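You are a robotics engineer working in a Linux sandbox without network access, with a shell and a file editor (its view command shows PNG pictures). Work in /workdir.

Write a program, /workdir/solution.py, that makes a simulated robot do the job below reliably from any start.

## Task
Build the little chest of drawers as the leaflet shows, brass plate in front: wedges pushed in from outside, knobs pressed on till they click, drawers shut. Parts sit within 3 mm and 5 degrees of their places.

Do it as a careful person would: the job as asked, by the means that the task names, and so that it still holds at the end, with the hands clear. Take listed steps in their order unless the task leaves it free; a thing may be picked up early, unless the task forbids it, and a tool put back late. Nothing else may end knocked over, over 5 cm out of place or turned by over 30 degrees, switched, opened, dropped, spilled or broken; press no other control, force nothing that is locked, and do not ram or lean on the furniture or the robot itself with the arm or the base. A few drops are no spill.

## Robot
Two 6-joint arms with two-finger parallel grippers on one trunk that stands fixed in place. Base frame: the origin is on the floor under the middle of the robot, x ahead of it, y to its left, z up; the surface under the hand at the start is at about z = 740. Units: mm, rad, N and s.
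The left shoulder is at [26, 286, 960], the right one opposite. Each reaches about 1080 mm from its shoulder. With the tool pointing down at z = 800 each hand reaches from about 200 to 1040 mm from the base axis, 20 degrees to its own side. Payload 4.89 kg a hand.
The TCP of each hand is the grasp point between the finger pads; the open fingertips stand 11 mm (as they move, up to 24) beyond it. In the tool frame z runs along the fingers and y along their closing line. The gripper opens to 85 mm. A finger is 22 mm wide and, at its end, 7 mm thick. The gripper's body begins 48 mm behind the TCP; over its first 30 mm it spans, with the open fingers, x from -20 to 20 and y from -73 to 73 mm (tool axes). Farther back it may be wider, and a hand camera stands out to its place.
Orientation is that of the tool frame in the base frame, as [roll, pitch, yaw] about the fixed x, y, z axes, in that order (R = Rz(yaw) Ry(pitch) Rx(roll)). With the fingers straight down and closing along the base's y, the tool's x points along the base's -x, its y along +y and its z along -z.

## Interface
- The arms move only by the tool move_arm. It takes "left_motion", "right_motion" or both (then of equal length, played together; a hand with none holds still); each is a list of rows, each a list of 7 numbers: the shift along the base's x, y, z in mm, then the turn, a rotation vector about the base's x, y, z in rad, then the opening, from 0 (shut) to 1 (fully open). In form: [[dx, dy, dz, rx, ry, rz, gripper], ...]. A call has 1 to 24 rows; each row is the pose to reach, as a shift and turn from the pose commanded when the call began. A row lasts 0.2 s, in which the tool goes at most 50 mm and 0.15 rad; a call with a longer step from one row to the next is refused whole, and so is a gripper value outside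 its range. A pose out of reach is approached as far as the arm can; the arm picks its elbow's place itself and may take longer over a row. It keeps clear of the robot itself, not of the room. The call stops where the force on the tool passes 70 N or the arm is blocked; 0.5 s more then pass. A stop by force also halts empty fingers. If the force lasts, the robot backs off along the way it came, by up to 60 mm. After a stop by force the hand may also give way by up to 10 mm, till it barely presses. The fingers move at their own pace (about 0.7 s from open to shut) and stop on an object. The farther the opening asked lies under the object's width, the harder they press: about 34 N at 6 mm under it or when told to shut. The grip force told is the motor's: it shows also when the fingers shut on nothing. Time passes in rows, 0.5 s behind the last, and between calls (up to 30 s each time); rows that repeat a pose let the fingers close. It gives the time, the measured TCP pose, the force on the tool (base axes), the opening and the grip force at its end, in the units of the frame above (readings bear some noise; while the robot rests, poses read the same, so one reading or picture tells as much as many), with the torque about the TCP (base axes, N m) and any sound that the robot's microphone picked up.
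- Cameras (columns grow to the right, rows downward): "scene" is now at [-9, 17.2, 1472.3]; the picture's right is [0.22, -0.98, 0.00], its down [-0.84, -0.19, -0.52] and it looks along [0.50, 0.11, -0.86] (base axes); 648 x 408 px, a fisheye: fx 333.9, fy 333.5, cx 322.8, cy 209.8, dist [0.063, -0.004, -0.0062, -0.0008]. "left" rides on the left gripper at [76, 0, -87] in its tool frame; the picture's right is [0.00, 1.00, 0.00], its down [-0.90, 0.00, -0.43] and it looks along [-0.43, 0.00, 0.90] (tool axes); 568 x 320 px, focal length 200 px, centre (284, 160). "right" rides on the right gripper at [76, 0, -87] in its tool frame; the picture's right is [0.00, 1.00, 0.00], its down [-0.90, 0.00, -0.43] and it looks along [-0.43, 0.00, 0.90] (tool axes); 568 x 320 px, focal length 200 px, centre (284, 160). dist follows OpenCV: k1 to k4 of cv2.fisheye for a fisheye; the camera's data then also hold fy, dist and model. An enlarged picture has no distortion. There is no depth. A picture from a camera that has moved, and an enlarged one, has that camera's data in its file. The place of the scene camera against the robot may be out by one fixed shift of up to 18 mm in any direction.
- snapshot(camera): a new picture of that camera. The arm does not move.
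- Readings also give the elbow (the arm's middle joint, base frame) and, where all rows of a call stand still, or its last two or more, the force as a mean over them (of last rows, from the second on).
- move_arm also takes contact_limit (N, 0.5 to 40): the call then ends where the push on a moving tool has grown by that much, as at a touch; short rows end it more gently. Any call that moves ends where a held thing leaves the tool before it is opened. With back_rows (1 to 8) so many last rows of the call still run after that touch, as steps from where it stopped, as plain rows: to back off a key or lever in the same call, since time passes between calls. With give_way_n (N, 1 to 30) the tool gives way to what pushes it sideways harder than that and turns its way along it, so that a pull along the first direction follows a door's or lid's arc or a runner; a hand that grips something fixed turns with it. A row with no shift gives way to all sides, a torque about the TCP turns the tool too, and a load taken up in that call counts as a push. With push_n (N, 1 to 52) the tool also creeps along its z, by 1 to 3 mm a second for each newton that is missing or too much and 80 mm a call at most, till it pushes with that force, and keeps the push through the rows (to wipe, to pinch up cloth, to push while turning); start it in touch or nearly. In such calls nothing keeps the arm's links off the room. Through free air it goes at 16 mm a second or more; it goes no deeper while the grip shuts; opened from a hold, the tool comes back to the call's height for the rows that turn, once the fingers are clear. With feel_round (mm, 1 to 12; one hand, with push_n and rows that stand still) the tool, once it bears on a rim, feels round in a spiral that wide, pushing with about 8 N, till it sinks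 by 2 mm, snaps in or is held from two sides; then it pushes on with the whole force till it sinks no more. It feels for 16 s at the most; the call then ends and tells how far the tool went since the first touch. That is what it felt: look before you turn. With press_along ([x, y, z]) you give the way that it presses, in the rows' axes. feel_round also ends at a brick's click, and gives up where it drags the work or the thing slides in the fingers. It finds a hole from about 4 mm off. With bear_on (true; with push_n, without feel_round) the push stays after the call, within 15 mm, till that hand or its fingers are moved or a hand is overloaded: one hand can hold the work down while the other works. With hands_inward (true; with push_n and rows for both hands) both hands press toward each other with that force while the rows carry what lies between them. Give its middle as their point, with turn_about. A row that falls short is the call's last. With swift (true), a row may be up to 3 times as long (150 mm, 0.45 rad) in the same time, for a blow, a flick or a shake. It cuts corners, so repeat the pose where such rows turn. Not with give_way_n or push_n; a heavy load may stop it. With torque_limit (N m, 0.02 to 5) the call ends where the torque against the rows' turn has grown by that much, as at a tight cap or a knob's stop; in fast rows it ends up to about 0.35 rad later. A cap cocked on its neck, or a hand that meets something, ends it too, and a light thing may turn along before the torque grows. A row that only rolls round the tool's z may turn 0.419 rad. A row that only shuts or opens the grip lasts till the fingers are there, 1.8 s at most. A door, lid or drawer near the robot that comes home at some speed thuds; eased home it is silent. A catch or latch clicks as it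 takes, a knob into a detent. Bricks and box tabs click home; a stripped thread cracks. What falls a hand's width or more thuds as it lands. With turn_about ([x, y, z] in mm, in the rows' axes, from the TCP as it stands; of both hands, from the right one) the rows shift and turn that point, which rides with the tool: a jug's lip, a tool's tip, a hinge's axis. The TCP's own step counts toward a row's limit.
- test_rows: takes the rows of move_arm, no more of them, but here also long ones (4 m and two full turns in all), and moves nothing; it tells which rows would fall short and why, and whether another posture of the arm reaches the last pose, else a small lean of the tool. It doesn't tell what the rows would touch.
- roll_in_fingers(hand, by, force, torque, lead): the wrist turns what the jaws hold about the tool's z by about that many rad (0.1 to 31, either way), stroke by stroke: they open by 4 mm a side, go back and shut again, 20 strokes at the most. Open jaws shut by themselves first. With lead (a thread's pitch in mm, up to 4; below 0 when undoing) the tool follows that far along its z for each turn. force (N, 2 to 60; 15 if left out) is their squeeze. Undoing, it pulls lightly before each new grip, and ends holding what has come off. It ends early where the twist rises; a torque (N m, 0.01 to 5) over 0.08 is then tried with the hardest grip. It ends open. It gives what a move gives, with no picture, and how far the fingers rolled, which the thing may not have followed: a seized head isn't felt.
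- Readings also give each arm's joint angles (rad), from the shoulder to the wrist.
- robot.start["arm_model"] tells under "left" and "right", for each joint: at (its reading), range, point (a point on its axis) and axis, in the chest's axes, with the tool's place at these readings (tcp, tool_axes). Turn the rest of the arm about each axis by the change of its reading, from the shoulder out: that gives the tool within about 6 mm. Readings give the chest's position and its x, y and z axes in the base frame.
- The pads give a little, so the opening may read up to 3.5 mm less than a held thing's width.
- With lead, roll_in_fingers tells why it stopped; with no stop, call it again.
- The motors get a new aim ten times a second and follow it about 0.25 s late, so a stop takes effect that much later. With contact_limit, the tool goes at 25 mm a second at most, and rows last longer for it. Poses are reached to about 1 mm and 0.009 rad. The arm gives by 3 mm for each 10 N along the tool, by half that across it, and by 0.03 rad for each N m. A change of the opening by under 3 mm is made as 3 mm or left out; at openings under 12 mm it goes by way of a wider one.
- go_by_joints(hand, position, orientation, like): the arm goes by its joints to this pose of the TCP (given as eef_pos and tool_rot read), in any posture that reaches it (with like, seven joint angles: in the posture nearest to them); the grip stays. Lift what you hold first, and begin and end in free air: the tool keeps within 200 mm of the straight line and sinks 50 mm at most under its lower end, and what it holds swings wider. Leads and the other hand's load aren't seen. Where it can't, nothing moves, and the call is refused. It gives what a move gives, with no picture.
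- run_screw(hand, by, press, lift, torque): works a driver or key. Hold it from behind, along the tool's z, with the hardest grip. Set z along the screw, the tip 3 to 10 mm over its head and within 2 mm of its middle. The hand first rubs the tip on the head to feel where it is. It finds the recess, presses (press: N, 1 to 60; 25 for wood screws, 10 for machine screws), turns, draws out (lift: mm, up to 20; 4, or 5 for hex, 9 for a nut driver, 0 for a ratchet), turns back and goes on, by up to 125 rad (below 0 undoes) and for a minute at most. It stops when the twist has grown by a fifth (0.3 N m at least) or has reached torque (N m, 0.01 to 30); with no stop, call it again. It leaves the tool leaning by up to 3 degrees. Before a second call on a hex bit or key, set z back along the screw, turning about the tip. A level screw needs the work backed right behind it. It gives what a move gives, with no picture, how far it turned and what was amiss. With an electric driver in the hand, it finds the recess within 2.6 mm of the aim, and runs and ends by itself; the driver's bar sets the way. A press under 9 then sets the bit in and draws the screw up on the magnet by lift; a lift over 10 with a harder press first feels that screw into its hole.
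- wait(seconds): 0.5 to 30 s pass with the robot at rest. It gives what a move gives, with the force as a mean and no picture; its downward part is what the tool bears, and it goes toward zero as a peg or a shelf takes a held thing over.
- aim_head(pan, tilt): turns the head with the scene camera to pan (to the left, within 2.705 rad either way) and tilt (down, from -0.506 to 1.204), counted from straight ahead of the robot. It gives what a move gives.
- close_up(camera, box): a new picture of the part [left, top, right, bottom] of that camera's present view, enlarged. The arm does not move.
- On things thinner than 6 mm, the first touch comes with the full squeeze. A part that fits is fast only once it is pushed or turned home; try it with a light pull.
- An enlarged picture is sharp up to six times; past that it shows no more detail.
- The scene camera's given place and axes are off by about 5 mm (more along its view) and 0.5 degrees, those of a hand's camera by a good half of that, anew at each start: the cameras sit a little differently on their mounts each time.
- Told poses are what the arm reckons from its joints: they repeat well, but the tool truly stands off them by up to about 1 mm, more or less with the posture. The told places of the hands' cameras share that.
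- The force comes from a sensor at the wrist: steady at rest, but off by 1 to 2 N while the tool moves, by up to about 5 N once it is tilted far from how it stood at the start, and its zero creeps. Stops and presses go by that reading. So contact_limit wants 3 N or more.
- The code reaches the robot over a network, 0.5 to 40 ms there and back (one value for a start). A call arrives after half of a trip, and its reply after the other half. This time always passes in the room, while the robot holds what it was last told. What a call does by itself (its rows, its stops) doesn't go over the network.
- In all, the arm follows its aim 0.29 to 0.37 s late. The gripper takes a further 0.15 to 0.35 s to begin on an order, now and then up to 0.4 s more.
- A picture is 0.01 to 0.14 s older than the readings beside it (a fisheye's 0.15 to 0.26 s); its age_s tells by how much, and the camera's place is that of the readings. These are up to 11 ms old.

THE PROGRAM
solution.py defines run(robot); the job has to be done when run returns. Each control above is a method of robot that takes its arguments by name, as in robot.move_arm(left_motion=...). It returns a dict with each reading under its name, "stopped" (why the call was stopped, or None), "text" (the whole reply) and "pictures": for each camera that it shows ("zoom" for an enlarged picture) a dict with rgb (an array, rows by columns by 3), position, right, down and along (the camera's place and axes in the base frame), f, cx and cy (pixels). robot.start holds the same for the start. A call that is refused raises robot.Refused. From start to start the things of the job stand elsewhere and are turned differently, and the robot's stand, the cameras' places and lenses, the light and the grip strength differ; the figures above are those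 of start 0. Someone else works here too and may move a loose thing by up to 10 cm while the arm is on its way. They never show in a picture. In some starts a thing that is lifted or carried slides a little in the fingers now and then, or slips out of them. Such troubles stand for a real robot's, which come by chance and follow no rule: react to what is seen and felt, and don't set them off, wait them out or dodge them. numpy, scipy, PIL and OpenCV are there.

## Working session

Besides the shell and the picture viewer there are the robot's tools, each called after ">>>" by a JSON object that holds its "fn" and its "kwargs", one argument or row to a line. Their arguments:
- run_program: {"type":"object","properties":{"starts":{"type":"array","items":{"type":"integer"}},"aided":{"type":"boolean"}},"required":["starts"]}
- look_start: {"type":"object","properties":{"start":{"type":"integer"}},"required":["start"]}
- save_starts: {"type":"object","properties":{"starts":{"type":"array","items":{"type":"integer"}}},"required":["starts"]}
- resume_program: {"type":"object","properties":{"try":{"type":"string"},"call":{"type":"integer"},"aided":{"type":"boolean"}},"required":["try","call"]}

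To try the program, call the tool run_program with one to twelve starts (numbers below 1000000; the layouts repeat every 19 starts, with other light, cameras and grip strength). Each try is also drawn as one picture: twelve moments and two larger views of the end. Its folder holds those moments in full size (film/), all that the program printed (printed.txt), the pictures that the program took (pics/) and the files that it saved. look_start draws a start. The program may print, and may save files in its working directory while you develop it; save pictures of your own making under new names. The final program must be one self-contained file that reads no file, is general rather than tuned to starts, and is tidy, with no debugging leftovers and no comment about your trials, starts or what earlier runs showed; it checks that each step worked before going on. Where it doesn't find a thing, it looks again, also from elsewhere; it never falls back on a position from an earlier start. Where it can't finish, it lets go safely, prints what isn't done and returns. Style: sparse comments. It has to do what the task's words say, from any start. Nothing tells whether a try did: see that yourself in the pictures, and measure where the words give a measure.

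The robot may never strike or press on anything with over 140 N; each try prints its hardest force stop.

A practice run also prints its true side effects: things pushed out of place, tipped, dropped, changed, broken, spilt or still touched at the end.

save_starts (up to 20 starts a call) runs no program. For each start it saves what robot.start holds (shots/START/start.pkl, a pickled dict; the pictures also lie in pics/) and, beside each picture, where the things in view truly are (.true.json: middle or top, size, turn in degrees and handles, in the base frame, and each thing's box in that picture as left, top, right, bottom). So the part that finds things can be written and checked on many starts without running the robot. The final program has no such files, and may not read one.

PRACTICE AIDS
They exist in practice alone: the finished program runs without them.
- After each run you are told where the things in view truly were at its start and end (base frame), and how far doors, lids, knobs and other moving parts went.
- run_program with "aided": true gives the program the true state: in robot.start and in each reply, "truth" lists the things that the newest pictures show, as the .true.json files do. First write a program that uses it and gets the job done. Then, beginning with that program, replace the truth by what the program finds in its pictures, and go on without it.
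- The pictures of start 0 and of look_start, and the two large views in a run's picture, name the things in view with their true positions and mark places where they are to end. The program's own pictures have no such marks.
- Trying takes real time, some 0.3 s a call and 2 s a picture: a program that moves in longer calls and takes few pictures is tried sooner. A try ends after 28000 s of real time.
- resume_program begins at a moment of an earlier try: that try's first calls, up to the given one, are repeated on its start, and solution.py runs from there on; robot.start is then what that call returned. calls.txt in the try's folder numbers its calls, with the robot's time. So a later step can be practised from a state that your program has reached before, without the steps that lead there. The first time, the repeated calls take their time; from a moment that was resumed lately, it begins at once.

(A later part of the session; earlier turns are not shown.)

```bash
cd /workdir && cat src/i_crew.py
```

```text
# ---------------------------------------------------------------- the crew

TROUBLES = Failed, ValueError, cv2.error


def swollen(thing, margin):
    """Corners of the thing's box, grown sideways."""
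    corners = place(thing.pose, thing.shape.corners)
    return (corners[:, None] + box(both(margin), both(margin), (0,))).reshape(-1, 3)


def nudges(frame, way, size=1.1):
    """Small shifts across a way that is given in the frame's axes, the first of them none."""
    steps = np.array([(0, 0), (0, 1), (0, -1), (1, 0), (-1, 0), (1, 1), (-1, -1), (1, -1), (-1, 1)])
    return [shift(*step) for step in size * steps @ frame[:3, :3].T[np.abs(way) < 0.5]]


class Crew:
    """Both hands and the head: getting about, looking and handling."""

    def __init__(self, robot):
        self.link = Link(robot)
        self.head = Head(self.link)
        self.hands = [Hand(self.link, name) for name in ('left', 'right')]
        self.scene = Scene()
        self.lost_at, self.streak, self.slid = None, 0, set()

    @property
    def chest(self):
        if not self.scene.all('plinth'):
            raise Failed('the plinth is not to be seen')
        return self.scene.all('plinth')[0]

    def other(self, hand):
        return self.hands[hand is self.hands[0]]

    def forget(self, thing):
        self.scene.things.remove(thing)
        self.lost_at = thing.middle
        return Failed(f'the {thing.kind} is not where it was')

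    # ---- getting about

    def room(self, hand, *without):
        return Room(hand, self.scene.table, self.scene.besides(*without), self.other(hand).balls())

    def room_beside(self, hand, passing):
        """The room that is left for the hand while the other one passes through the poses."""
        other = self.other(hand)
        busy = np.vstack([Posture(other.shoulder, pose).balls(other.width + 10) for pose in passing + [other.pose]])
        held = [(other.thing.shape, other.pose @ other.grip)] if other.thing else []
        return Room(hand, self.scene.table, self.scene.besides() + held, busy)

    def travel(self, hand, pose, opening=None):
        """Takes the hand to the pose; the fingers close before they set out, or open once they are there."""
        if opening is not None and opening < hand.opening:
            hand.set_fingers(opening)
        hand.follow(self.room(hand).path(hand.aim, pose, hand.body, hand.load) + [pose])
        if opening is not None and opening > hand.opening:
            hand.set_fingers(opening)

    def park(self, hand):
        if gap_between(hand.pose, hand.berth)[0] > 10:
            self.travel(hand, hand.berth)

    def make_way(self, hand):
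        try:
            self.park(self.other(hand))
        except Failed:
            self.park(hand)
            self.park(self.other(hand))

    def park_both(self):
        self.make_way(self.hands[0])
        self.park(self.hands[0])

    # ---- looking

    def overview(self):
        """Brings what is known up to date from the head's camera; returns the things found anew."""
        self.park_both()
        head, scene, known = self.head, self.scene, list(self.scene.things)
        view = head.look()
        if scene.table is None:
            rough = Scene(Table(view))
            rough.find_leaflet(view)
            for pose in rough.search(view, 'plinth', rise=15):
                fit = Fit([view], SHAPES['plinth'], pose, leeway((30, 30, 30), (0, 0, 2)), search=False)
                head.rise = TABLE + 18 - fit.pose[2, 3]
            scene.table = Table(head.amend(head.error))
        scene.review(view)
        scene.discover(view)
        for thing in scene.things:
            if thing not in known:
                thing.pixel = view.project(thing.middle)
        for thing in known:
            if thing not in scene.things:
                head.anchors.pop(thing, None)
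                self.lost_at = thing.middle
        show('overview', view, scene.besides())
        note('missing', {k: scene.missing(k) for k in scene.wanted if scene.missing(k)}, 'gone', [t.kind for t in known if t not in scene.things])
        head.learn(scene.things)
        return [thing for thing in scene.things if thing not in known]

    def viewpoint(self, hand, point, heading, tilt, distance):
        """A free tool pose near the one wished for from which the camera sees the point."""
        room = self.room(hand)
        for farther, lean, aside in itertools.product((0, 50), (tilt, tilt - 15, tilt + 15), (0, 20, -20, 45, -45)):
            tool = pointing(heading + aside, lean)
            sight = place(tool @ turn(Y, -17), Z)
            tool = shift(*(point - (distance + farther) * sight - place(tool, hand.mount[:3, 3]))) @ tool
            if room.gap(tool, hand.body) > 15 and Posture(hand.shoulder, tool).strain() < 2:
                return tool
        return None

    def visit(self, point, tilt, distance, heading=None):
        """Takes an empty hand to look at the point; returns that hand, or None."""
        for hand in sorted(self.hands, key=lambda hand: np.linalg.norm(point - hand.shoulder)):
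            if not hand.thing:
                self.make_way(hand)
                towards = heading_of(point - hand.shoulder) if heading is None else heading
                tool = self.viewpoint(hand, point, towards, tilt, distance)
                if tool is not None:
                    with contextlib.suppress(Failed):
                        self.travel(hand, tool)
                        return hand
        return None

    def confirm(self, thing):
        """Keeps a thing that the head has found only if a hand sees it too."""
        hand = self.visit(thing.middle, 5, 240 + thing.shape.radius)
        if hand is None:
            self.scene.things.remove(thing)
        else:
            with contextlib.suppress(Failed):
                self.inspect(hand, thing)

    def hunt(self):
        """Looks with the hands' cameras for what is missing, first round where something was lost."""
        scene, spots = self.scene, box(np.arange(300, 1000, 170), np.arange(-510, 600, 170), (TABLE,))
        hints = [self.lost_at, *(block.middle for block in scene.all('knob block') if scene.missing('knob')), (600, 0)]
        centre = next(np.r_[hint[:2], TABLE] for hint in hints if hint is not None)
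        spots = sorted(spots[scene.table.margin(spots) > -30], key=lambda spot: np.linalg.norm(spot - centre))
        first = [(centre, heading + 25 * self.streak) for heading in (-25, -115, 65)]
        for spot, heading in first + [(spot, None) for spot in spots]:
            if not any(scene.missing(kind) > 0 for kind in COLOUR if kind != 'leaflet'):
                return
            hand = self.visit(spot, 5, 300, heading)
            if hand:
                view = hand.look(spot + box(both(115), both(115), (0,)))
                scene.discover(view, close=True)
                show('hunt', view, scene.besides())

    def calibrate(self, hand):
        """Finds how the hand's camera sits on its mount, from several views of the plinth."""
        self.make_way(hand)
        chest, sightings = self.chest, []
        for aside, tilt, distance in ((0, 5, 290), (-95, 15, 230), (0, 30, 220), (95, 15, 230)):
            tool = self.viewpoint(hand, chest.middle, heading_of(chest.middle - hand.shoulder) + aside, tilt, distance)
            if tool is None:
                continue
            self.travel(hand, tool)
            slack = 10 if self.head.anchors else 28
            view = hand.look(swollen(chest, slack + 5))
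            fit = Fit([view], chest.shape, chest.pose, leeway((slack, slack, 10), (1, 1, 3)), self.scene.besides(chest))
            show('calibrate', view, [(chest.shape, fit.pose)])
            if self.scene.sureness(view, chest, fit) < 0.5:
                raise self.forget(chest)
            if not chest.sure:
                chest.pose, chest.sure = shift(*(fit.pose - chest.pose)[:2, 3]) @ chest.pose, True
                self.head.learn(self.scene.things)
            sightings.append((view, fit))
        if len(sightings) < 2:
            raise Failed(f'the {hand.name} hand cannot get a view of the plinth')
        lens, pose, discord = calibrated(sightings, [2.5, 2.5, 5, 0.005, 0.005, 0.005], TABLE + 18)
        note('lens', hand.name, len(sightings), step_between(LEVEL, lens) * [1, 1, 1, 57, 57, 57], pose[:3, 3], discord)
        if discord > 8:
            raise self.forget(chest)
        hand.lens, chest.pose = lens, pose
        self.head.learn(self.scene.things)
        self.scene.table = Table(self.head.view)

    def inspect(self, hand, thing):
        """Takes the poses of the thing and its neighbours from the hand's camera."""
        slack = 7 if self.head.anchors or thing.sure else 26
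        view = hand.look(swollen(thing, slack + 23))
        spread = leeway((slack, slack, 1.5), (0.3, 0.3, 0 if thing.spins else 8))
        fits = [Fit([view], thing.shape, pose, spread, self.scene.besides(thing)) for pose in thing.rockings()]
        merits = [self.scene.sureness(view, thing, fit) * (1 - 0.1 * k) for k, fit in enumerate(fits)]
        fit = fits[np.argmax(merits)]
        note('  inspect', thing.kind, np.array(merits), fit.count, step_between(thing.pose, fit.pose) * [1, 1, 1, 57, 57, 57])
        if max(merits) < 0.4:
            trouble = self.forget(thing)
            self.scene.mirages += [] if thing.sure else [thing]
            if thing.shape.radius < 30:
                self.scene.discover(view, close=True)
            show('lost ' + thing.kind, view, self.scene.besides() + [(thing.shape, thing.pose)])
            raise trouble
        self.scene.move(thing, fit.pose)
        thing.sure = True
        self.head.learn(self.scene.things)
        self.scene.touch_up(view, thing)
        show('inspect ' + thing.kind, view, self.scene.besides())

    def watch(self, hand, passing, thing, rank=0):
        """Takes the hand to where its camera best adds to what the other one sees of a part."""
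        worker, room, chest = self.other(hand), self.room_beside(hand, passing), self.chest
        shape, pose = thing.shape, worker.pose @ worker.grip if worker.thing else thing.pose
        point, options = place(pose, shape.middle) - 0.3 * shape.radius * Z, []
        own = edge_slopes(worker.imagined(worker.pose), shape, pose, self.scene.besides(thing))
        if thing.kind == 'knob':
            own = np.vstack([own, np.r_[0, 0, 0, 100 * pose[:3, 2]]])  # its spin is of no account
        leans = (10, 10), (30, 5), (45, 0)
        for heading, (tilt, above), distance in itertools.product(range(0, 360, 20), leans, (230, 310)):
            tool = pointing(heading, tilt)
            sight = place(tool @ turn(Y, -25 - above), Z)
            tool = shift(*(point - distance * sight - place(tool, hand.mount[:3, 3]))) @ tool
            strain = Posture(hand.shoulder, tool).strain()
            if strain < 2.5 and room.gap(tool, gripper(SPAN, SPAN)) > 18:
                view = hand.imagined(tool, SPAN)
                view.blockers.append((worker.body, worker.pose, 0.0))
                part = edge_slopes(view, shape, pose, self.scene.besides(thing))
                base = edge_slopes(view, SHAPES['plinth'], chest.pose, self.scene.besides(chest, thing) + [(shape, pose)])
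                if len(part) >= 35:
                    doubt = np.log([doubt_left(np.vstack([own, part])), doubt_left(base)]) @ (0.5, 0.25)
                    options.append((doubt + 0.15 * strain, tool))
        note('  watch', len(options), np.array(sorted(option[0] for option in options)[:3]))
        tools = [tool for _, tool in sorted(options, key=lambda option: option[0])[:7]]
        for tool in np.roll(tools, -rank, axis=0):
            with contextlib.suppress(Failed):
                return self.travel(hand, tool, SPAN)
        self.park(hand)

    def sees_chest(self, hand):
        """Whether the hand's camera sees enough of the chest past the part that it holds."""
        chest, part = self.chest, (hand.thing.shape, hand.pose @ hand.grip)
        return len(edge_slopes(hand.imagined(hand.pose), chest.shape, chest.pose, [part])) > 150

    def measure(self, hand, thing, slot, shifts, turns, frame, slips=((), ())):
        """Takes the poses of a part and of the chest from the hands' pictures; tells whether the other hand saw the part.

        Either of the two may have made one of its slips."""
        chest, views = self.chest, {}
        near, around = place(chest.pose @ slot, thing.shape.corners), place(chest.pose, chest.shape.points)
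        points = np.vstack([place(thing.pose, thing.shape.corners), near, around[cdist(around, near).min(1) < 45]])
        for k, eye in enumerate((hand, self.other(hand))):
            view = eye.imagined(eye.pose)
            in_sight = view.shows(points).mean() > 0.6 and np.linalg.norm(view.eye - thing.middle) < 400
            if k == 0 or in_sight and eye.way_out is None:
                views[k] = eye.look(points)
                views[k].blockers.append((self.other(eye).body, self.other(eye).pose, 0.0))
        pair, rest, fits = (thing, chest), self.scene.besides(thing, chest), {}
        guesses, lever = [thing.pose, chest.pose], (thing.pose - frame)[:3, 3]
        wide = leeway(np.maximum(shifts, 3), np.maximum(turns, 1), frame, lever), leeway((14, 14, 3), (0.5, 0.5, 4))
        for i in (1, 0):
            found = self.scene.pinpoint(views, pair[i], rest + [(pair[1 - i].shape, pair[1 - i].pose)], slips[i], wide[i])
            if not found:
                for k in views: show(f'lost {pair[i].kind} {k}', views[k], [(one.shape, one.pose) for one in pair])
                raise Failed(f'the {pair[i].kind} is not to be seen')
            for k, fit in found.items():
                fits[k, i], pair[i].pose = fit, fit.pose
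        spreads = [leeway(shifts, turns, frame, lever), leeway((14, 14, 1), (0.2, 0.2, 4))]
        poses = reconciled(views, fits, guesses, spreads)
        for k, i in fits:
            others = rest + [(pair[1 - i].shape, poses[k, 1 - i])]
            fits[k, i] = Fit([views[k]], pair[i].shape, poses[k, i], CLOSE, others, search=False)
        poses = reconciled(views, fits, guesses, spreads)
        thing.pose, chest.pose, chest.pixel, chest.sure = poses[0, 0], poses[0, 1], None, True
        note('  measure', (step_between(guesses[0], thing.pose) * [1, 1, 1, 57, 57, 57]).round(1), step_between(guesses[1], chest.pose)[:3].round(1), step_between(poses[0, 0], poses[1, 0])[:3].round(1))
        for k in views: show(f'{thing.kind} {k}', views[k], [(pair[i].shape, poses[k, i]) for i in (0, 1)])
        return (1, 0) in fits

    def examine(self, hand, slot, shoves=()):
        """Measures how the fingers hold their part, which takes the other hand's view; tells whether that showed it."""
        self.link.rest()
        thing, pinch, slack = hand.thing, hand.pose @ shift(z=16), 9 + 4 * min(self.streak, 2)
        slips = [shift(z=-12)] + [pinch @ turn(Y, angle) @ inv(pinch) for angle in (*both(14), *both(28))]
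        for starts in ((slips, shoves), ((), ()), ((), ())):
            before = thing.pose = hand.pose @ hand.grip
            seen = self.measure(hand, thing, slot, (slack, 1, slack), (0.8, 8, 0.8), pinch, starts)
            if not seen:
                thing.pose = before
            hand.grip = inv(hand.pose) @ thing.pose
            if np.all(np.array(gap_between(before, thing.pose)) < 4):
                break
        return seen

    # ---- handling

    def grasp(self, plan):
        hand, thing, hold = plan.hand, plan.thing, plan.hold
        note('take', thing.kind, hand.name, plan.cost, thing.pose[:3, 3])
        tool = thing.pose @ plan.alike @ plan.grip
        self.make_way(hand)
        self.scene.snags.append(tool)  # till the grip has worked
        hand.mishaps[thing.kind] += 1
        self.travel(hand, backed(tool, HOVER), hold.opening)
        hand.mishaps[thing.kind] -= 1
        self.inspect(hand, thing)
        tool = thing.pose @ plan.alike @ plan.grip
        if self.room(hand).body_gap(hold.body, tool) < 0.3:
            raise Failed(f'the fingers have no room at the {thing.kind}')
        hand.hold, hand.way_out, thing.pixel = hold, backed(tool, HOVER), None
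        hand.settle(backed(tool, 22), 0.6)
        hand.glide(hand.corrected(tool), pace=5, contact_limit=6)
        note('  at grasp', step_between(tool, hand.pose)[:3], hand.reading('ft_force'))
        arrived = gap_between(hand.pose, tool)[0] < 2.5
        if arrived:
            hand.set_fingers(max(hold.width - 7, 0))  # shutting on nothing would drive the fingertips into the table
        note('  width', hand.width, hand.reading('ft_force'))
        if not (arrived and hand.holds() and -4.5 < hand.width - hold.width < 3.5):
            hand.set_fingers(hold.opening)
            hand.mishaps[thing.kind] += 1
            raise self.forget(thing)
        self.scene.snags.pop()
        hand.grip = shift(*place(inv(hand.pose), tool[:3, 3]) * (1, 0, 1)) @ inv(plan.grip)
        hand.thing, hand.source, hand.way_out, hand.opening = thing, thing.pose @ plan.alike, None, 0
        self.scene.remove(thing)

    def take(self, plan):
        self.grasp(plan)
        plan.hand.glide(raised(plan.hand.aim, 30), pace=10)

    def let_go(self, hand):
        thing, thing.pose = hand.thing, hand.pose @ hand.grip
        hand.thing, hand.way_out = None, backed(hand.aim, HOVER)
        self.scene.add(thing)
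        hand.set_fingers(hand.hold.opening)
        hand.withdraw()

    def set_down(self, hand, pose, anyhow=False):
        """Lowers the held thing to the pose and lets it go; only if told to anyhow where it touches down too soon."""
        thing, tool = hand.thing, pose @ inv(hand.grip)
        self.make_way(hand)
        self.travel(hand, raised(tool, 25))
        hand.way_out, tries = hand.aim, nudges(pose, Z) if self.scene.in_seat(thing.kind, pose) else [LEVEL]
        if not hand.feel_in(raised(tool, 25), raised(tool, -2), 6, tries, 6.5) and not anyhow:
            raise Failed(f'something lies under the {thing.kind}')
        note('  down', (hand.pose @ hand.grip)[2, 3] - pose[2, 3], hand.reading('ft_force'))
        self.let_go(hand)
        thing.pose = pose
        self.inspect(hand, thing)

    def bring(self, plan, pose):
        """Carries a thing to the pose; the rack or the block is slid there, once at most, with what stands in it."""
        hand, thing = plan.hand, plan.thing
        if thing.kind not in SEATS:
            self.take(plan)
            return self.set_down(hand, pose)
        riders = {part: inv(thing.pose) @ part.pose for part in self.scene.riders(thing)}
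        self.grasp(plan)
        self.slid.add(thing.kind)
        try:
            hand.follow(straight(hand.aim, pose @ inv(hand.grip), 4, 2), contact_limit=15)
            note('  dragged', step_between(pose, hand.pose @ hand.grip) * [1, 1, 1, 57, 57, 57], hand.reading('ft_force'))
        finally:
            self.let_go(hand)
            for part, seat in riders.items():
                part.pose, part.pixel = thing.pose @ seat, None
        self.inspect(hand, thing)

    def carry(self, thing, poses):
        plan = grasp_plan(self.scene, self.hands, [thing], poses)
        if plan is None:
            raise Failed(f'there is no way to move the {thing.kind}')
        self.bring(plan, poses[plan.goal])

    def free_spots(self, thing, site):
        """A few spots on the table with room round them, clear of the chest's site and within reach of both hands."""
        spots = box(np.arange(330, 800, 15), np.arange(-400, 400, 15), (TABLE,))
        spots = spots[self.scene.table.margin(spots) > thing.shape.radius + 20]
        taken = self.scene.besides(thing) + [(SHAPES['cover'], site @ shift(y=y)) for y in (0, -110)]
        points = np.vstack([place(pose, shape.cloud[::8]) for shape, pose in taken] + [self.scene.clutter(self.head.view)])
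        room = cdist(spots[:, :2], points[:, :2]).min(1) - thing.shape.radius
        reach = np.max([np.linalg.norm((spots - hand.shoulder)[:, :2], axis=1) for hand in self.hands], axis=0)
        cost = 4 * np.exp(-room / 30) + np.exp((reach - 860) / 50) + 0.002 * np.linalg.norm(spots - thing.middle, axis=1)
        chosen = []
        for i in np.argsort(cost):
            if room[i] > 8 and len(chosen) < 2 and all(np.linalg.norm(spots[i] - spot) > 90 for spot in chosen):
                chosen.append(spots[i])
        if not chosen:
            raise Failed(f'there is no room for the {thing.kind}')
        return chosen

    def laid_out(self, thing, rest, level=TABLE):
        """Poses of the thing, turned so, at free spots and with all headings."""
        return [shift(*spot[:2]) @ turn(Z, heading) @ resting(thing.shape, rest, level)
                for spot in self.free_spots(thing, self.chest.pose) for heading in range(0, 360, 30)]

    def other_poses(self, thing):
        """Lists of poses to which the thing might be brought, the easiest list first."""
        middle = shift(*thing.middle[:2])
        if thing.kind not in SEATS:
            with contextlib.suppress(Failed):
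                return [self.laid_out(thing, rest) for rest in [thing.pose] + RESTS.get(thing.kind, [])[:3]]
            return []
        room = Room(None, None, self.scene.besides(thing, *self.scene.riders(thing)))
        steps = [np.zeros(3)] + [place(turn(Z, heading), 41 * X) for heading in range(0, 360, 45)]
        poses = [shift(*step) @ middle @ turn(Z, angle) @ inv(middle) @ thing.pose
                 for step in steps for angle in (0, -12, 12, -22, 22)]
        poses = [pose for pose in poses[1:] if self.scene.table.margin(place(pose, thing.shape.corners)).min() > 5
                 and all(room.body_gap(thing.shape, raised(one, 6), 6) > 4 for one in straight(thing.pose, pose, 12))]
        return [poses] if poses and thing.kind not in self.slid else []

    def rearrange(self, mover, cost_of, limit):
        """Brings the mover to where the cost is lowest, if that and the move stay under the limit; tells whether it did."""
        home = mover.pose
        if grasp_plan(self.scene, self.hands, [mover], [home]) is None:
            return False
        for poses in self.other_poses(mover):
            costs = []
            for pose in poses:
                self.scene.move(mover, pose)
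                costs.append(cost_of())
            self.scene.move(mover, home)
            plan = grasp_plan(self.scene, self.hands, [mover], poses, goal_costs=costs)
            note('  rearrange', mover.kind, limit, min(costs), plan and plan.cost)
            if plan and plan.cost < limit:
                self.bring(plan, poses[plan.goal])
                return True
            if plan:
                break
        return False

    def ease(self, thing, judge, limit):
        """Moves the thing, the rack that it stands in, or the block that crowds it, for a plan cheaper than the limit."""
        def cost_of_plan():
            plan = judge([thing])
            return plan.cost if plan else np.inf

        def crowding():
            return 8 * np.exp(block.shape.depth(place(inv(block.pose) @ thing.pose, thing.shape.cloud)).max() / 15)

        if thing.spins and thing.pose[2, 2] < 0:
            # No grip turns a knob from its head onto its side, so it is set down at a slant and tips over.
            self.carry(thing, self.laid_out(thing, turn(X, 115), TABLE + 5))
            return True
        for holder in self.scene.things:
            if thing in self.scene.riders(holder):
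                return self.rearrange(holder, cost_of_plan, limit)
        for block in self.scene.all('knob block'):
            if crowding() > 4 and self.rearrange(block, crowding, limit):
                return True
        return self.rearrange(thing, cost_of_plan, limit)

    def eased_plan(self, things, judge):
        """The judge's plan for one of the things, after up to two moves that make it easier."""
        for moves in range(3):
            plan = judge(things)
            limit = plan.cost - 1 if plan else np.inf
            if limit < 4.5 or moves == 2 or not any(self.ease(thing, judge, limit) for thing in things):
                return plan

    def steady(self, hand, passing):
        """Holds the chest down by its handle, clear of the other hand's poses; tells whether there was room for that."""
        top, room, options = self.chest.pose @ shift(z=HEIGHT + 34), self.room_beside(hand, passing), []
        for heading, tilt, spin in itertools.product(range(0, 360, 30), (0, 20, 35, 48), range(0, 360, 90)):
            tool = pointing(heading, tilt) @ turn(Z, spin)
            tips = place(tool, box(both(11), both(7), (fingertip(0),)))
            tool = shift(*top[:3, 3] - tips[tips[:, 2] < tips[:, 2].min() + 0.1].mean(0)) @ tool
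            posture = Posture(hand.shoulder, tool)
            if posture.possible:
                crowding = 8 * np.exp(-ball_gap(posture.balls(0), room.other_arm) / 25)
                options.append((posture.strain() + (tilt / 30) ** 2 + crowding, tool))
        options.sort(key=lambda option: option[0])
        free = (tool for _, tool in options if room.gap(raised(tool, 8), gripper(0, 0)) > 6)
        for tool in itertools.islice(free, 6):
            try:
                self.travel(hand, raised(tool, 18), 0)
            except Failed:
                continue
            hand.way_out = raised(tool, 30)
            hand.glide(raised(tool, -8), pace=4, contact_limit=6)
            if hand.pose[2, 3] < tool[2, 3] - 6:
                raise Failed('the fingers did not meet the handle')
            hand.follow([hand.aim] * 12, push_n=32, press_along=[0.0, 0.0, -1.0], bear_on=True)
            note('  steady', step_between(tool, hand.pose)[:3], hand.reading('ft_force'), Posture(hand.shoulder, tool).tilt)
            return True
        note('  NO STEADY')
        return False
```

```bash
cd /workdir && cat src/j_job.py src/h_grasp.py
```

```text
# ---------------------------------------------------------------- the job

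class Job(Crew):
    def __init__(self, robot):
        super().__init__(robot)
        self.steps, self.sited, self.courier, self.misses = list(PLACES), False, None, 0

    def site_plinth(self):
        """Stands the plinth where both hands can work at its front."""
        site, in_the_way = best_site(self.scene, self.hands)
        note('site at', site[:3, 3], heading_of(site[:3, 0]))
        for thing in in_the_way:
            thing.stays = True
            self.carry(thing, [shift(*(self.free_spots(thing, site)[0] - thing.middle)[:2]) @ thing.pose])
        self.carry(self.chest, [site])
        self.sited = self.chest

    def offset(self, thing, slot):
        """Shift and turn of the thing from the slot, in the chest's axes."""
        return step_between(slot, inv(self.chest.pose) @ thing.pose)

    def shortfall(self, thing, slot, way):
        """How far the thing has yet to go along the way; endless if it is not in line with the slot."""
        offset = self.offset(thing, slot)
        in_line = np.linalg.norm(np.cross(offset[:3], way)) < 3 and np.linalg.norm(offset[3:]) < rad(5)
        return -offset[:3] @ way if in_line and offset[:3] @ way < 3 else np.inf

    def fetch(self, kind, slot, way):
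        """Takes up a part so that it can go into the slot; returns the hand."""
        fitting, direction = FITTINGS[kind], self.chest.pose[:3, :3] @ way
        goals = [shift(*-direction * fitting.short) @ self.chest.pose @ slot @ alike for alike in ALIKE[kind]]

        def judge(things):
            return grasp_plan(self.scene, self.hands, things, goals, direction, fitting.lean, fitting.run - fitting.short)

        if not self.scene.all(kind):
            raise Failed(f'no {kind} is to be seen')
        # A knob that lies is the hardest to hold, so it goes first, to the lower drawers, where the fingers have most room.
        lower_knob = kind == 'knob' and slot[2, 3] < SHELF_LEVEL
        lying = [thing for thing in self.scene.all(kind) if lower_knob and thing.pose[2, 2] < 0.9]
        plan = lying and self.eased_plan(lying, judge) or self.eased_plan(self.scene.all(kind), judge)
        if plan is None:
            for thing in self.scene.all(kind):
                self.forget(thing)  # it may not lie as it seemed to
            raise Failed(f'there is no way to take the {kind}')
        change = ALIKE[kind][plan.goal]
        self.take(plan._replace(grip=change @ plan.grip, alike=plan.alike @ inv(change)))
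        return plan.hand

    def sighted_hole(self, hand, slot, tool):
        """The held knob's slot as its hole shows it, from just under or over the tool pose; the drawers have play."""
        room, guess = self.room(hand), self.chest.pose @ slot
        for pose in (raised(tool, height) for height in (-12, 0, 30)):
            knob = [(hand.thing.shape, pose @ hand.grip)]
            if room.gap(pose, hand.body) > 4 and len(edge_slopes(hand.imagined(pose), HOLE_RIM, guess, knob)) > 42:
                hand.settle(pose, 1.0, contact_limit=10)
                view = hand.look(place(guess, HOLE_RIM.points))
                fit = Fit([view], HOLE_RIM, guess, leeway((4, 0, 3), (0, 0, 0), self.chest.pose), knob)
                note('  hole', step_between(tool, pose)[2], fit.count, fit.match, (inv(self.chest.pose) @ fit.pose - slot)[:3, 3])
                show('hole', view, [(HOLE_RIM, fit.pose)])
                if fit.match > 0.6:
                    return inv(self.chest.pose) @ fit.pose
        return slot

    def insert(self, hand, slot, way):
        """Leads the held part into the chest as far as the fingers can, and lets it go; a knob only once it has clicked."""
        thing, helper = hand.thing, self.other(hand)
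        fitting, level, knob = FITTINGS[thing.kind], not way[2], thing.kind == 'knob'

        def tool(short):
            return self.chest.pose @ shift(*(Z * fitting.play - way * short)) @ slot @ inv(hand.grip)

        away = fitting.run + (18 if level else 25)
        self.make_way(hand)
        self.travel(hand, tool(away))
        for attempt in range(4):
            passing = [tool(away), tool(fitting.short), backed(tool(fitting.short), HOVER)]
            for rank in range(0, 6, 2):
                self.watch(helper, passing, thing, rank + 3 * (attempt // 2) + self.streak)
                if self.examine(hand, slot):
                    break
            room, direction = self.room(hand), self.chest.pose[:3, :3] @ way
            short = next((short for short in np.linspace(fitting.short, fitting.short * 1.3, 4)
                          if room.body_gap(hand.hold.body, tool(short), 1) > 0), None)
            if short is None:
                self.courier = None
                raise Failed(f'the {thing.kind} has shifted too far in the fingers')
            held = level and (attempt > 0 or knob) and self.steady(helper, passing)
            if held and self.sees_chest(hand):
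                self.examine(hand, slot)  # the chest creeps as it is pressed down
            if knob:
                slot = self.sighted_hole(hand, slot, tool(away))
            tries = np.roll(nudges(self.chest.pose, way, 1.7 if knob else 1.1), min(1 - self.misses, 0), axis=0)
            tries = tries[:1 + 4 * min(self.misses, 2) * (held or not level)]
            hand.way_out, clicks = tool(away), self.link.clicks
            inside = max(fitting.inside, short) if level else fitting.inside
            entered = hand.feel_in(tool(fitting.run + 3), tool(inside), fitting.force, tries, 2.0 if knob else 3.5)
            note('  entered', attempt, entered, short, step_between(tool(inside), hand.pose)[:3] @ self.chest.pose[:3, :3], hand.reading('ft_force'))
            if entered and knob:
                hand.press(direction, FIRM + 3 * min(self.misses, 2), 12)
            if self.link.clicks > clicks if knob else entered and inside < 0:
                self.let_go(hand)
                return helper.withdraw()
            helper.withdraw()
            if entered and not knob:
                if held:
                    self.watch(helper, passing, thing)
                self.examine(hand, slot, [shift(*direction * (fitting.run - inside))] * level)
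                corners = thing.shape.corners
                out = (place(self.chest.pose @ slot, corners) - place(thing.pose, corners)) @ direction
                note('  seen', self.offset(thing, slot) * [1, 1, 1, 57, 57, 57], out.min(), out.max(), inside)
                if (out.mean() if level else out.max()) < inside + 4:
                    rest = max(out.mean() - short, 0) if level else out.max() + 1.5
                    hand.glide(shift(*direction * rest) @ hand.aim, pace=4, contact_limit=fitting.force)
                    return self.let_go(hand)
            hand.withdraw()
            self.misses += 1
        raise Failed(f'the {thing.kind} does not go in')

    def push_home(self, hand, thing, slot, way, force):
        """Pushes a part the rest of its way with the shut fingertips; returns the hand that did it."""
        face = place(slot, FACES[thing.kind]) + 14 * Z * (thing.kind == 'drawer' and slot[2, 3] < 1)
        out, direction = self.shortfall(thing, slot, way), self.chest.pose[:3, :3] @ way

        def tool(short, tilt, spin):
            tips = self.chest.pose @ shift(*face - short * way) @ pointing(heading_of(way), tilt)
            return tips @ shift(11, 0, -fingertip(0)) @ turn(Z, spin)

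        first = self.hands[int(way[0] < 0)] if way[0] else hand
        for pusher, alone in ((first, first is not hand), (first, True), (self.other(first), True)):
            if alone:
                self.make_way(pusher)
            room, helper = self.room(pusher, thing), self.other(pusher)
            for stance in itertools.product((10, 3, 18) if thing.kind == 'wedge' else (42, 35, 50, 28), (0, 180)):
                start, end = tool(out + 12, *stance), tool(-0.8, *stance)
                if not (room.clears(start, gripper(0, 0)) and room.clears(tool(3, *stance), gripper(0, 0))):
                    continue
                self.travel(pusher, start, 0)
                pusher.way_out = backed(shift(*-6 * direction) @ end, HOVER)
                if force and self.steady(helper, [start, end, pusher.way_out]):
                    pusher.glide(pusher.corrected(tool(3, *stance)), pace=4, contact_limit=8)
                    pusher.press(direction, force, 12)
                else:
                    pusher.glide(pusher.corrected(end), pace=4, contact_limit=8)
                note('  pushed', stance, step_between(end, pusher.pose)[:3] @ self.chest.pose[:3, :3], pusher.reading('ft_force'))
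                pusher.way_out, thing.pose = backed(shift(*-6 * direction) @ pusher.aim, HOVER), self.chest.pose @ slot
                pusher.withdraw()
                helper.withdraw()
                return pusher
        raise Failed(f'there is no room to push the {thing.kind}')

    def seat(self, hand, thing, slot, way, clicks):
        """Checks, by its click or by sight, that a part is home; one that goes in sideways is pushed till it is."""
        kind = thing.kind
        for pushes in range(4):
            if kind == 'knob' and self.link.clicks > clicks:
                return
            if pushes or kind == 'knob':
                self.watch(self.other(hand), [], thing)
            frame = shift(*(thing.pose - self.chest.pose)[:3, 3]) @ self.chest.pose
            self.measure(hand, thing, slot, 1.5 + 5 * np.abs(way), (2, 2, 2), frame)
            out = self.shortfall(thing, slot, way)
            note('  sits', self.offset(thing, slot) * [1, 1, 1, 57, 57, 57])
            pressed = pushes > 0 or kind not in ('wedge', 'knob')
            if pressed and out < (2.2 if pushes < 2 and not way[2] else 3):
                return
            if way[2] or out > FITTINGS[kind].run or pushes == 3:
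                break
            firm = kind in ('wedge', 'knob') or pushes > 0 and out > 4
            hand = self.push_home(hand, thing, slot, way, firm * (FIRM + 6 * (pushes + (kind == 'knob'))))
        raise Failed(f'the {kind} does not sit in its place')

    def lodged(self, kind, slot, way):
        """The part that is known to be in the slot, or on its way into it."""
        deep = 3 if way[2] else FITTINGS[kind].run - 2
        return next((thing for thing in self.scene.all(kind) if self.shortfall(thing, slot, way) < deep), None)

    def visit_slot(self, kind, slot, way):
        point = place(self.chest.pose @ slot, SHAPES[kind].middle)
        if way[2]:
            return self.visit(point, 25, 250, heading_of(self.chest.pose[:3, 1]) + (0, 40, -40)[self.streak % 3])
        direction = self.chest.pose[:3, :3] @ way
        heading = heading_of(direction) + (0, 25, -25)[self.streak % 3]
        return self.visit(point - 0.5 * FITTINGS[kind].run * direction, 35, 230, heading)

    def look_in_chest(self, kind, slot, way):
        """Looks for a missing part all along its way in."""
        hand, chest, scene = self.visit_slot(kind, slot, way), self.chest, self.scene
        if hand is None:
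            raise Failed(f'no hand can look for the {kind} in the chest')
        view, found = hand.look(swollen(chest, 40)), []
        fit = Fit([view], chest.shape, chest.pose, leeway((14, 14, 2), (0.3, 0.3, 4)), scene.besides(chest))
        if scene.sureness(view, chest, fit) < 0.4:
            raise Failed('the chest is not to be seen')
        chest.pose = fit.pose
        for short in range(0, FITTINGS[kind].run + 1, 10):
            thing = Thing(kind, chest.pose @ shift(*-short * way) @ slot)
            fit = Fit([view], thing.shape, thing.pose, leeway(2 + 5 * np.abs(way), (3, 3, 3), chest.pose), scene.besides())
            found.append((scene.sureness(view, thing, fit) * (fit.count > 25), fit.pose))
        sureness, pose = max(found, key=lambda one: one[0])
        note('  in chest', kind, np.array([one[0] for one in found]))
        if sureness > 0.5:
            scene.things.append(Thing(kind, pose))
        show('in chest', view, scene.besides())

    def mount(self, kind, slot, way):
        thing, clicks = self.lodged(kind, slot, way), self.link.clicks
        if thing and not self.courier:
            hand = self.visit_slot(kind, slot, way)
            if hand is None:
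                raise Failed(f'no hand can get a view of the {kind}')
            self.watch(self.other(hand), [], thing)
        else:
            hand = self.courier = self.courier or self.fetch(kind, slot, way)
            thing = hand.thing
            self.insert(hand, slot, way)
            self.courier = None
        try:
            self.seat(hand, thing, slot, way, clicks)
        except TROUBLES:
            self.forget(thing)
            raise
        self.scene.build_in(thing, slot)

    def back_out(self, hand):
        if hand.thing:
            self.link.call('wait', seconds=1.0)
        if hand.thing and not hand.holds():
            self.scene.wanted[hand.thing.kind] += 1
            hand.thing, self.lost_at = None, place(hand.pose @ hand.grip, hand.thing.shape.middle)
        if self.courier is hand and not hand.thing:
            self.courier = None
        hand.withdraw()

    def put_back(self, hand):
        """Sets a held part down where it came from or, if it now sits wrongly in the fingers for that, at a free spot."""
        thing = hand.thing
        if not thing:
            return
        hand.mishaps[thing.kind] += 1
        self.make_way(hand)
        room, rests = self.room(hand), [hand.source, *RESTS.get(thing.kind, [])[:1], hand.pose @ hand.grip]
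        for pose in itertools.chain([hand.source], (pose for rest in rests for pose in self.laid_out(thing, rest))):
            lowest = place(pose @ inv(hand.grip), hand.hold.body.corners)[:, 2].min()
            pose = raised(pose, max(TABLE - lowest, 0))
            tool = pose @ inv(hand.grip)
            if room.body_gap(hand.body, tool, 1) > -1 and room.reaches(raised(tool, 25)):
                return self.set_down(hand, pose, anyhow=True)
        raise Failed(f'there is no place to put the {thing.kind} down')

    def take_stock(self):
        """Finds out where everything is, at the start and after a setback."""
        for hand in self.hands:
            self.back_out(hand)
        found = self.overview()
        if self.scene.all('plinth'):
            for hand in self.hands:
                if hand.lens is None:
                    self.calibrate(hand)
        for thing in list(self.scene.things):
            easily_mistaken = thing.shape.radius < 30 and not self.scene.in_seat(thing.kind, thing.pose)
            if thing.kind != 'leaflet' and not thing.sure and (easily_mistaken or self.sited and thing in found):
                self.confirm(thing)
        if self.sited and self.scene.all('plinth') and self.scene.missing(self.steps[0][0]) > 0:
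            self.look_in_chest(*self.steps[0])
        self.hunt()
        if self.streak % 3 == 0:
            self.courier = None
        for hand in self.hands:
            if hand is not self.courier:
                self.put_back(hand)
        for hand in self.hands:
            if hand.lens is None:
                self.calibrate(hand)
        bare = len(self.steps) == len(PLACES)
        if bare and self.sited is not self.chest and not self.courier and not self.lodged(*self.steps[0]):
            self.site_plinth()

    def finish(self):
        """Leaves the hands empty and clear of everything."""
        for action, hand in itertools.product((self.back_out, self.put_back, self.put_back, self.park), self.hands):
            with contextlib.suppress(*TROUBLES):
                action(hand)

    def build(self):
        setbacks = 0
        while self.steps and self.streak < 8 and setbacks < 25:
            try:
                if self.streak or not self.sited:
                    self.take_stock()
                checkpoint(self)
                self.mount(*self.steps[0])
                self.steps, self.streak, self.misses = self.steps[1:], 0, 0
            except TROUBLES as trouble:
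                print('Setback:', trouble)
                trace(self, trouble)
                self.streak, setbacks = self.streak + 1, setbacks + 1
        self.finish()
        print('Not done: ' + ', '.join(kind for kind, _, _ in self.steps) if self.steps else 'The chest is built.')


def run(robot):
    Job(robot).build()

# ---------------------------------------------------------------- grasps

class Hold:
    """A way to pinch a part: along an axis through a point, which lies so deep in the pads and so far off their middle."""

    def __init__(self, point, axis, width, depths, slides=(0,), play=10.0, cost=0.0):
        self.width, self.opening = width, min(width + play, SPAN)
        self.body = gripper(round(width + 3.2, 1), self.opening)
        self.tips = box(both(11), both(width / 2), (fingertip(width),))
        grips, costs = [], []
        for closing, angle in itertools.product((axis, -axis), range(0, 360, 5)):
            along = place(turn(axis, angle), np.roll(np.abs(axis), 1))
            frame = shift(*point)
            frame[:3, :3] = np.c_[np.cross(closing, along), closing, along]
            for depth, slide in itertools.product(depths, slides):
                grips.append(frame @ shift(-slide, 0, depth - fingertip(width)))
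                costs.append(cost + 0.2 * abs(depth - depths[0]) + 0.05 * abs(slide))
        self.grips, self.costs = np.array(grips), np.array(costs)


SIDE_HOLDS = [Hold((0, 0, 102), X, 12, (14, 9)), Hold((0, 0, 100), Y, 36, (4, 1, -2), (0, -4, 4), cost=4)]
HOLDS = {
    'plinth': [Hold((x, -1, 0), X, 51.4, (6,), play=5.6) for x in both(32)],
    'rack': [Hold((x, 0, 0), X, 46.6, (6, 4, 2.5), play=6.3) for x in both(30)],
    'knob block': [Hold((0, 0, -6), axis, 68, (6,), (0, -12, 12), play=9) for axis in (X, Y)],
    'left side': SIDE_HOLDS,
    'right side': SIDE_HOLDS,
    'partition': [Hold((0, 0, 70), X, 12, (12, 7)), Hold((0, 0, 68), Y, 80, (4, 1, -2), (0, -4, 4), cost=4)],
    'back': [Hold((x, 0, 71), Y, 6, (12, 7, 3), cost=0.03 * abs(x) - 0.6) for x in (*both(22), *both(32), *both(43))],
    'cover': [Hold((0, 0, 24), Y, 16, (9, 6, 3), play=14)],
    'wedge': [Hold((-15, 0, 7), Y, 14, (2, 3.5, 0.5), (0, -3, 3, -5, 5)), Hold((0, 0, 4), X, 43.9, (1, -1), cost=1)],
    'shelf': [Hold((0, -27, 4), X, 58.3, (3.3, 2.3, 1.3, 0.3), play=9),
              Hold((0, 0, 4), X, 58.3, (3.3, 0.3), cost=0.3), Hold((0, 0, 4), Y, 80, (3.3, 0.3), cost=2)],
    'drawer': [Hold((0, -27, 24), X, 50.9, (8, 3, 0), play=9), Hold((0, 0, 21), X, 50.9, (6, 0), cost=0.3),
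               Hold((0, 27, 24), X, 50.9, (6, 0), cost=1), Hold((0, 0, 18), Y, 80, (3, -3), cost=2)],
    'knob': [Hold((0, 0, 12.5), X, 15, (7, 5.5, 4, 2.5), (0, -2, 2, -4, 4, -6, 6), play=8),
             Hold((0, 0, 12.5), X, 15, (1.6, 1.1), (0, 1.4, 2.2, 2.8), play=8, cost=1.3),
             Hold((0, 0, 5), Z, 26, (5, 3), (0, -3, 3, -6, 6), play=7, cost=1)],
}

# Turns that leave a part as it was.
ALIKE = collections.defaultdict(lambda: [LEVEL], {
    'partition': [LEVEL, turn(Z, 180)], 'back': [LEVEL, turn(Z, 180)], 'cover': [LEVEL, turn(Z, 180)],
    'shelf': [a @ b for a in (LEVEL, turn(Z, 180)) for b in (LEVEL, shift(z=8) @ turn(Y, 180))],
    'knob': [turn(Z, angle) for angle in range(0, 360, 15)],
})

# How a part goes in. How far short of home it meets the chest, is surely inside, and is let go;
# the lean of the tool towards the chest; the play above its bed; the force that tells of a rim.
Fitting = collections.namedtuple('Fitting', 'run inside short lean play force')
FITTINGS = {
    **dict.fromkeys(('left side', 'right side', 'partition'), Fitting(13, -1.5, 0, 0, 0, 16)),
    'back': Fitting(86, 78.5, 0, 0, 0, 16),
    'cover': Fitting(33, -1.5, 0, 0, 0, 20),
    'wedge': Fitting(30, 13, 13, 15, 1.2, 6),
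    'shelf': Fitting(80, 69, 38, 10, 0.35, 6),
    'drawer': Fitting(90, 69, 42, 20, 0.35, 6),
    'knob': Fitting(8, 2, 0, 40, 0, 5),
}
# Where the fingertips push a part home.
FACES = {'wedge': (-21.9, 0, 6.5), 'shelf': (0, -40, 4), 'drawer': (0, -40, 12), 'knob': (0, 0, 18)}
HOVER = 45.0
FIRM = 12.0
SAME_GRIP = np.array([0.25, 0.25, 0.25, 12.0])  # by how much the columns of two tool poses may differ

Plan = collections.namedtuple('Plan', 'hand thing hold grip alike goal cost')


def backed(tool, distance):
    return tool @ shift(z=-distance)


def grasp_plan(scene, hands, things, goals, way=-Z, lean=0, run=0, goal_costs=0.0):
    """The cheapest way for one of the hands to take one of the things and bring it to one of the goals, or None.

    Going in at a goal takes a run along the way."""
    kind, goals, options = things[0].kind, np.array(goals), []
    for hand, hold in itertools.product(hands, HOLDS[kind]):
        puts = Posture(hand.shoulder, goals[:, None] @ hold.grips)
        if way[2] < -0.5:
            off = puts.tilt / 25
        else:
            wished = pointing(heading_of(way), lean)[:3, 2]
            off = np.degrees(np.arccos(np.clip(puts.tools[..., :3, 2] @ wished, -1, 1))) / 12
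        camera_ahead = puts.tools[..., :3, 0] @ (way * (1, 1, 0)) > 0.1
        put_costs = puts.strain() + np.where(off < 3, off ** 2, np.inf) + (1 + lean / 8) * camera_ahead
        put_costs += np.reshape(goal_costs, (-1, 1))
        usable = np.flatnonzero(np.isfinite(put_costs.min(0)))
        for thing in things:
            picks = Posture(hand.shoulder, (thing.pose @ np.array(ALIKE[kind]))[:, None] @ hold.grips[usable])
            pick_costs = picks.strain() + (picks.tilt / 45) ** 2 + 2 * hand.mishaps[kind]
            pick_costs += sum(3 * (np.abs(picks.tools - snag) < SAME_GRIP).all((-2, -1)) for snag in scene.snags)
            pick_costs[(picks.tools[..., 2, :3] @ hold.tips.T).min(-1) + picks.tools[..., 2, 3] < TABLE + 0.5] = np.inf
            totals = hold.costs[usable] + pick_costs.min(0) + put_costs[:, usable].min(0)
            options += [(totals[k], hand, thing, hold, usable[k], pick_costs[:, k], put_costs[:, usable[k]])
                        for k in np.flatnonzero(np.isfinite(totals))]

    @functools.lru_cache(None)
    def room(hand, *without):
        other = hands[hand is hands[0]]
        return Room(hand, scene.table, scene.besides(*without), Posture(other.shoulder, other.berth).balls(SPAN))

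    @functools.lru_cache(None)
    def can_put(hand, thing, hold, i, goal):
        passing = [goals[goal], *straight(goals[goal], shift(*-way * (run + 20)) @ goals[goal], 20)]
        tools = [pose @ hold.grips[i] for pose in passing] + [backed(goals[goal] @ hold.grips[i], 30)]
        if not all(room(hand, thing, *scene.riders(thing)).clears(tool, hold.body) for tool in tools):
            return False
        beside_chest = room(hand, thing, *scene.all('plinth'))
        return not run or all(beside_chest.body_gap(thing.shape, pose, 2) > 1 for pose in passing)

    def can_pick(hand, thing, hold, i, alike):
        tool = thing.pose @ ALIKE[kind][alike] @ hold.grips[i]
        passing = tool, backed(tool, 15), backed(tool, HOVER), raised(tool, 30), raised(tool, 70)
        return all(room(hand).clears(pose, hold.body) for pose in passing)

    def first(costs, most, fits):
        return next((k for k in np.argsort(costs)[:most] if np.isfinite(costs[k]) and fits(k)), None)

    best = None
    for total, hand, thing, hold, i, pick_costs, put_costs in sorted(options, key=lambda option: option[0])[:2000]:
        if best and total > best.cost - 0.5:
            break
        goal = first(put_costs, 3, functools.partial(can_put, hand, thing, hold, i))
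        alike = None if goal is None else first(pick_costs, 12, functools.partial(can_pick, hand, thing, hold, i))
        if alike is not None:
            ends = thing.pose @ ALIKE[kind][alike], goals[goal]
            cost = hold.costs[i] + pick_costs[alike] + put_costs[goal] + sum(
                room(hand, thing, *scene.riders(thing)).tightness(hold.body, end @ hold.grips[i]) for end in ends)
            if not best or cost < best.cost:
                best = Plan(hand, thing, hold, hold.grips[i], ALIKE[kind][alike], goal, cost)
    return best


def distances(thing, spots, heading, *areas):
    """How far the thing is from rectangles (middle, half size) laid at each of the spots."""
    points = place(thing.pose, thing.shape.points[::1 + len(thing.shape.points) // 100])
    local = place(turn(Z, -heading), points[None] - spots[:, None])[..., :2]
    return [np.linalg.norm((np.abs(local - middle) - half).clip(0), axis=2).min(1) for middle, half in areas]


def best_site(scene, hands):
    """Where the chest stands with its front towards the robot and room to work, and the parts that are in the way there."""
    chest = scene.all('plinth')[0]
    spots = box(np.arange(500, 800, 12), np.arange(-160, 340, 12), (TABLE + 18,))
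    tools = [(0, shift(-90, 0, 115) @ pointing(0, 15)), (0, shift(64, 0, 180) @ pointing(90)),
             (1, shift(90, 0, 115) @ pointing(180, 15)), (1, shift(-32, -70, 30) @ pointing(90, 42)),
             (1, shift(-32, -90, 80) @ pointing(90, 10))]
    upright = [shift(x, 0, 30) @ pointing(heading) for x in both(32) for heading in both(90)]
    best = np.inf, None, []
    for heading in np.arange(min(heading_of(scene.table.pose[:3, 0]), -90) - 10, -64, 7.5):
        sites = np.array([shift(*spot) for spot in spots]) @ turn(Z, heading)
        cost = 0.002 * np.linalg.norm(spots - chest.pose[:3, 3], axis=1)
        cost += sum(Posture(hands[side].shoulder, sites @ tool).strain() for side, tool in tools)
        cost += np.min([Posture(hand.shoulder, chest.pose @ grip).strain() + Posture(hand.shoulder, sites @ grip).strain()
                        for hand in hands for grip in upright], axis=0)
        for corners, least in ((box(both(96), both(56), (0,)), 25), (box(both(60), (-140,), (0,)), -200)):
            margin = scene.table.margin(spots[:, None] + place(turn(Z, heading), corners)).min(1)
            cost += np.where(margin > least, 2 * np.exp(-margin.clip(-40) / 40), np.inf)
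        hindrances = {}
        for thing in scene.things:
            if thing is not chest:
                beside, ahead = distances(thing, spots, heading, ((0, 0), (96, 56)), ((0, -120), (65, 65)))
                weight, reach = {'leaflet': (5, 45), 'cover': (2, 20)}.get(thing.kind, (4, 25))
                hindrance = np.where(beside > 10, weight * np.exp(-beside / reach), np.inf)
                hindrance += {'cover': 0, 'drawer': 2, 'wedge': 0.5}.get(thing.kind, 6) * np.exp(-ahead / 15)
                if thing.kind in ('drawer', 'wedge', 'shelf', 'cover') and not thing.stays:
                    hindrances[thing] = hindrance
                    hindrance = hindrance.clip(max=3)
                cost += hindrance
        i = cost.argmin()
        if cost[i] < best[0]:
            best = cost[i], sites[i], [thing for thing, hindrance in hindrances.items() if hindrance[i] > 3]
    note('site', best[0], [t.kind for t in best[2]])
    if best[1] is None:
        raise Failed('there is no room for the chest')
    return best[1:]
```

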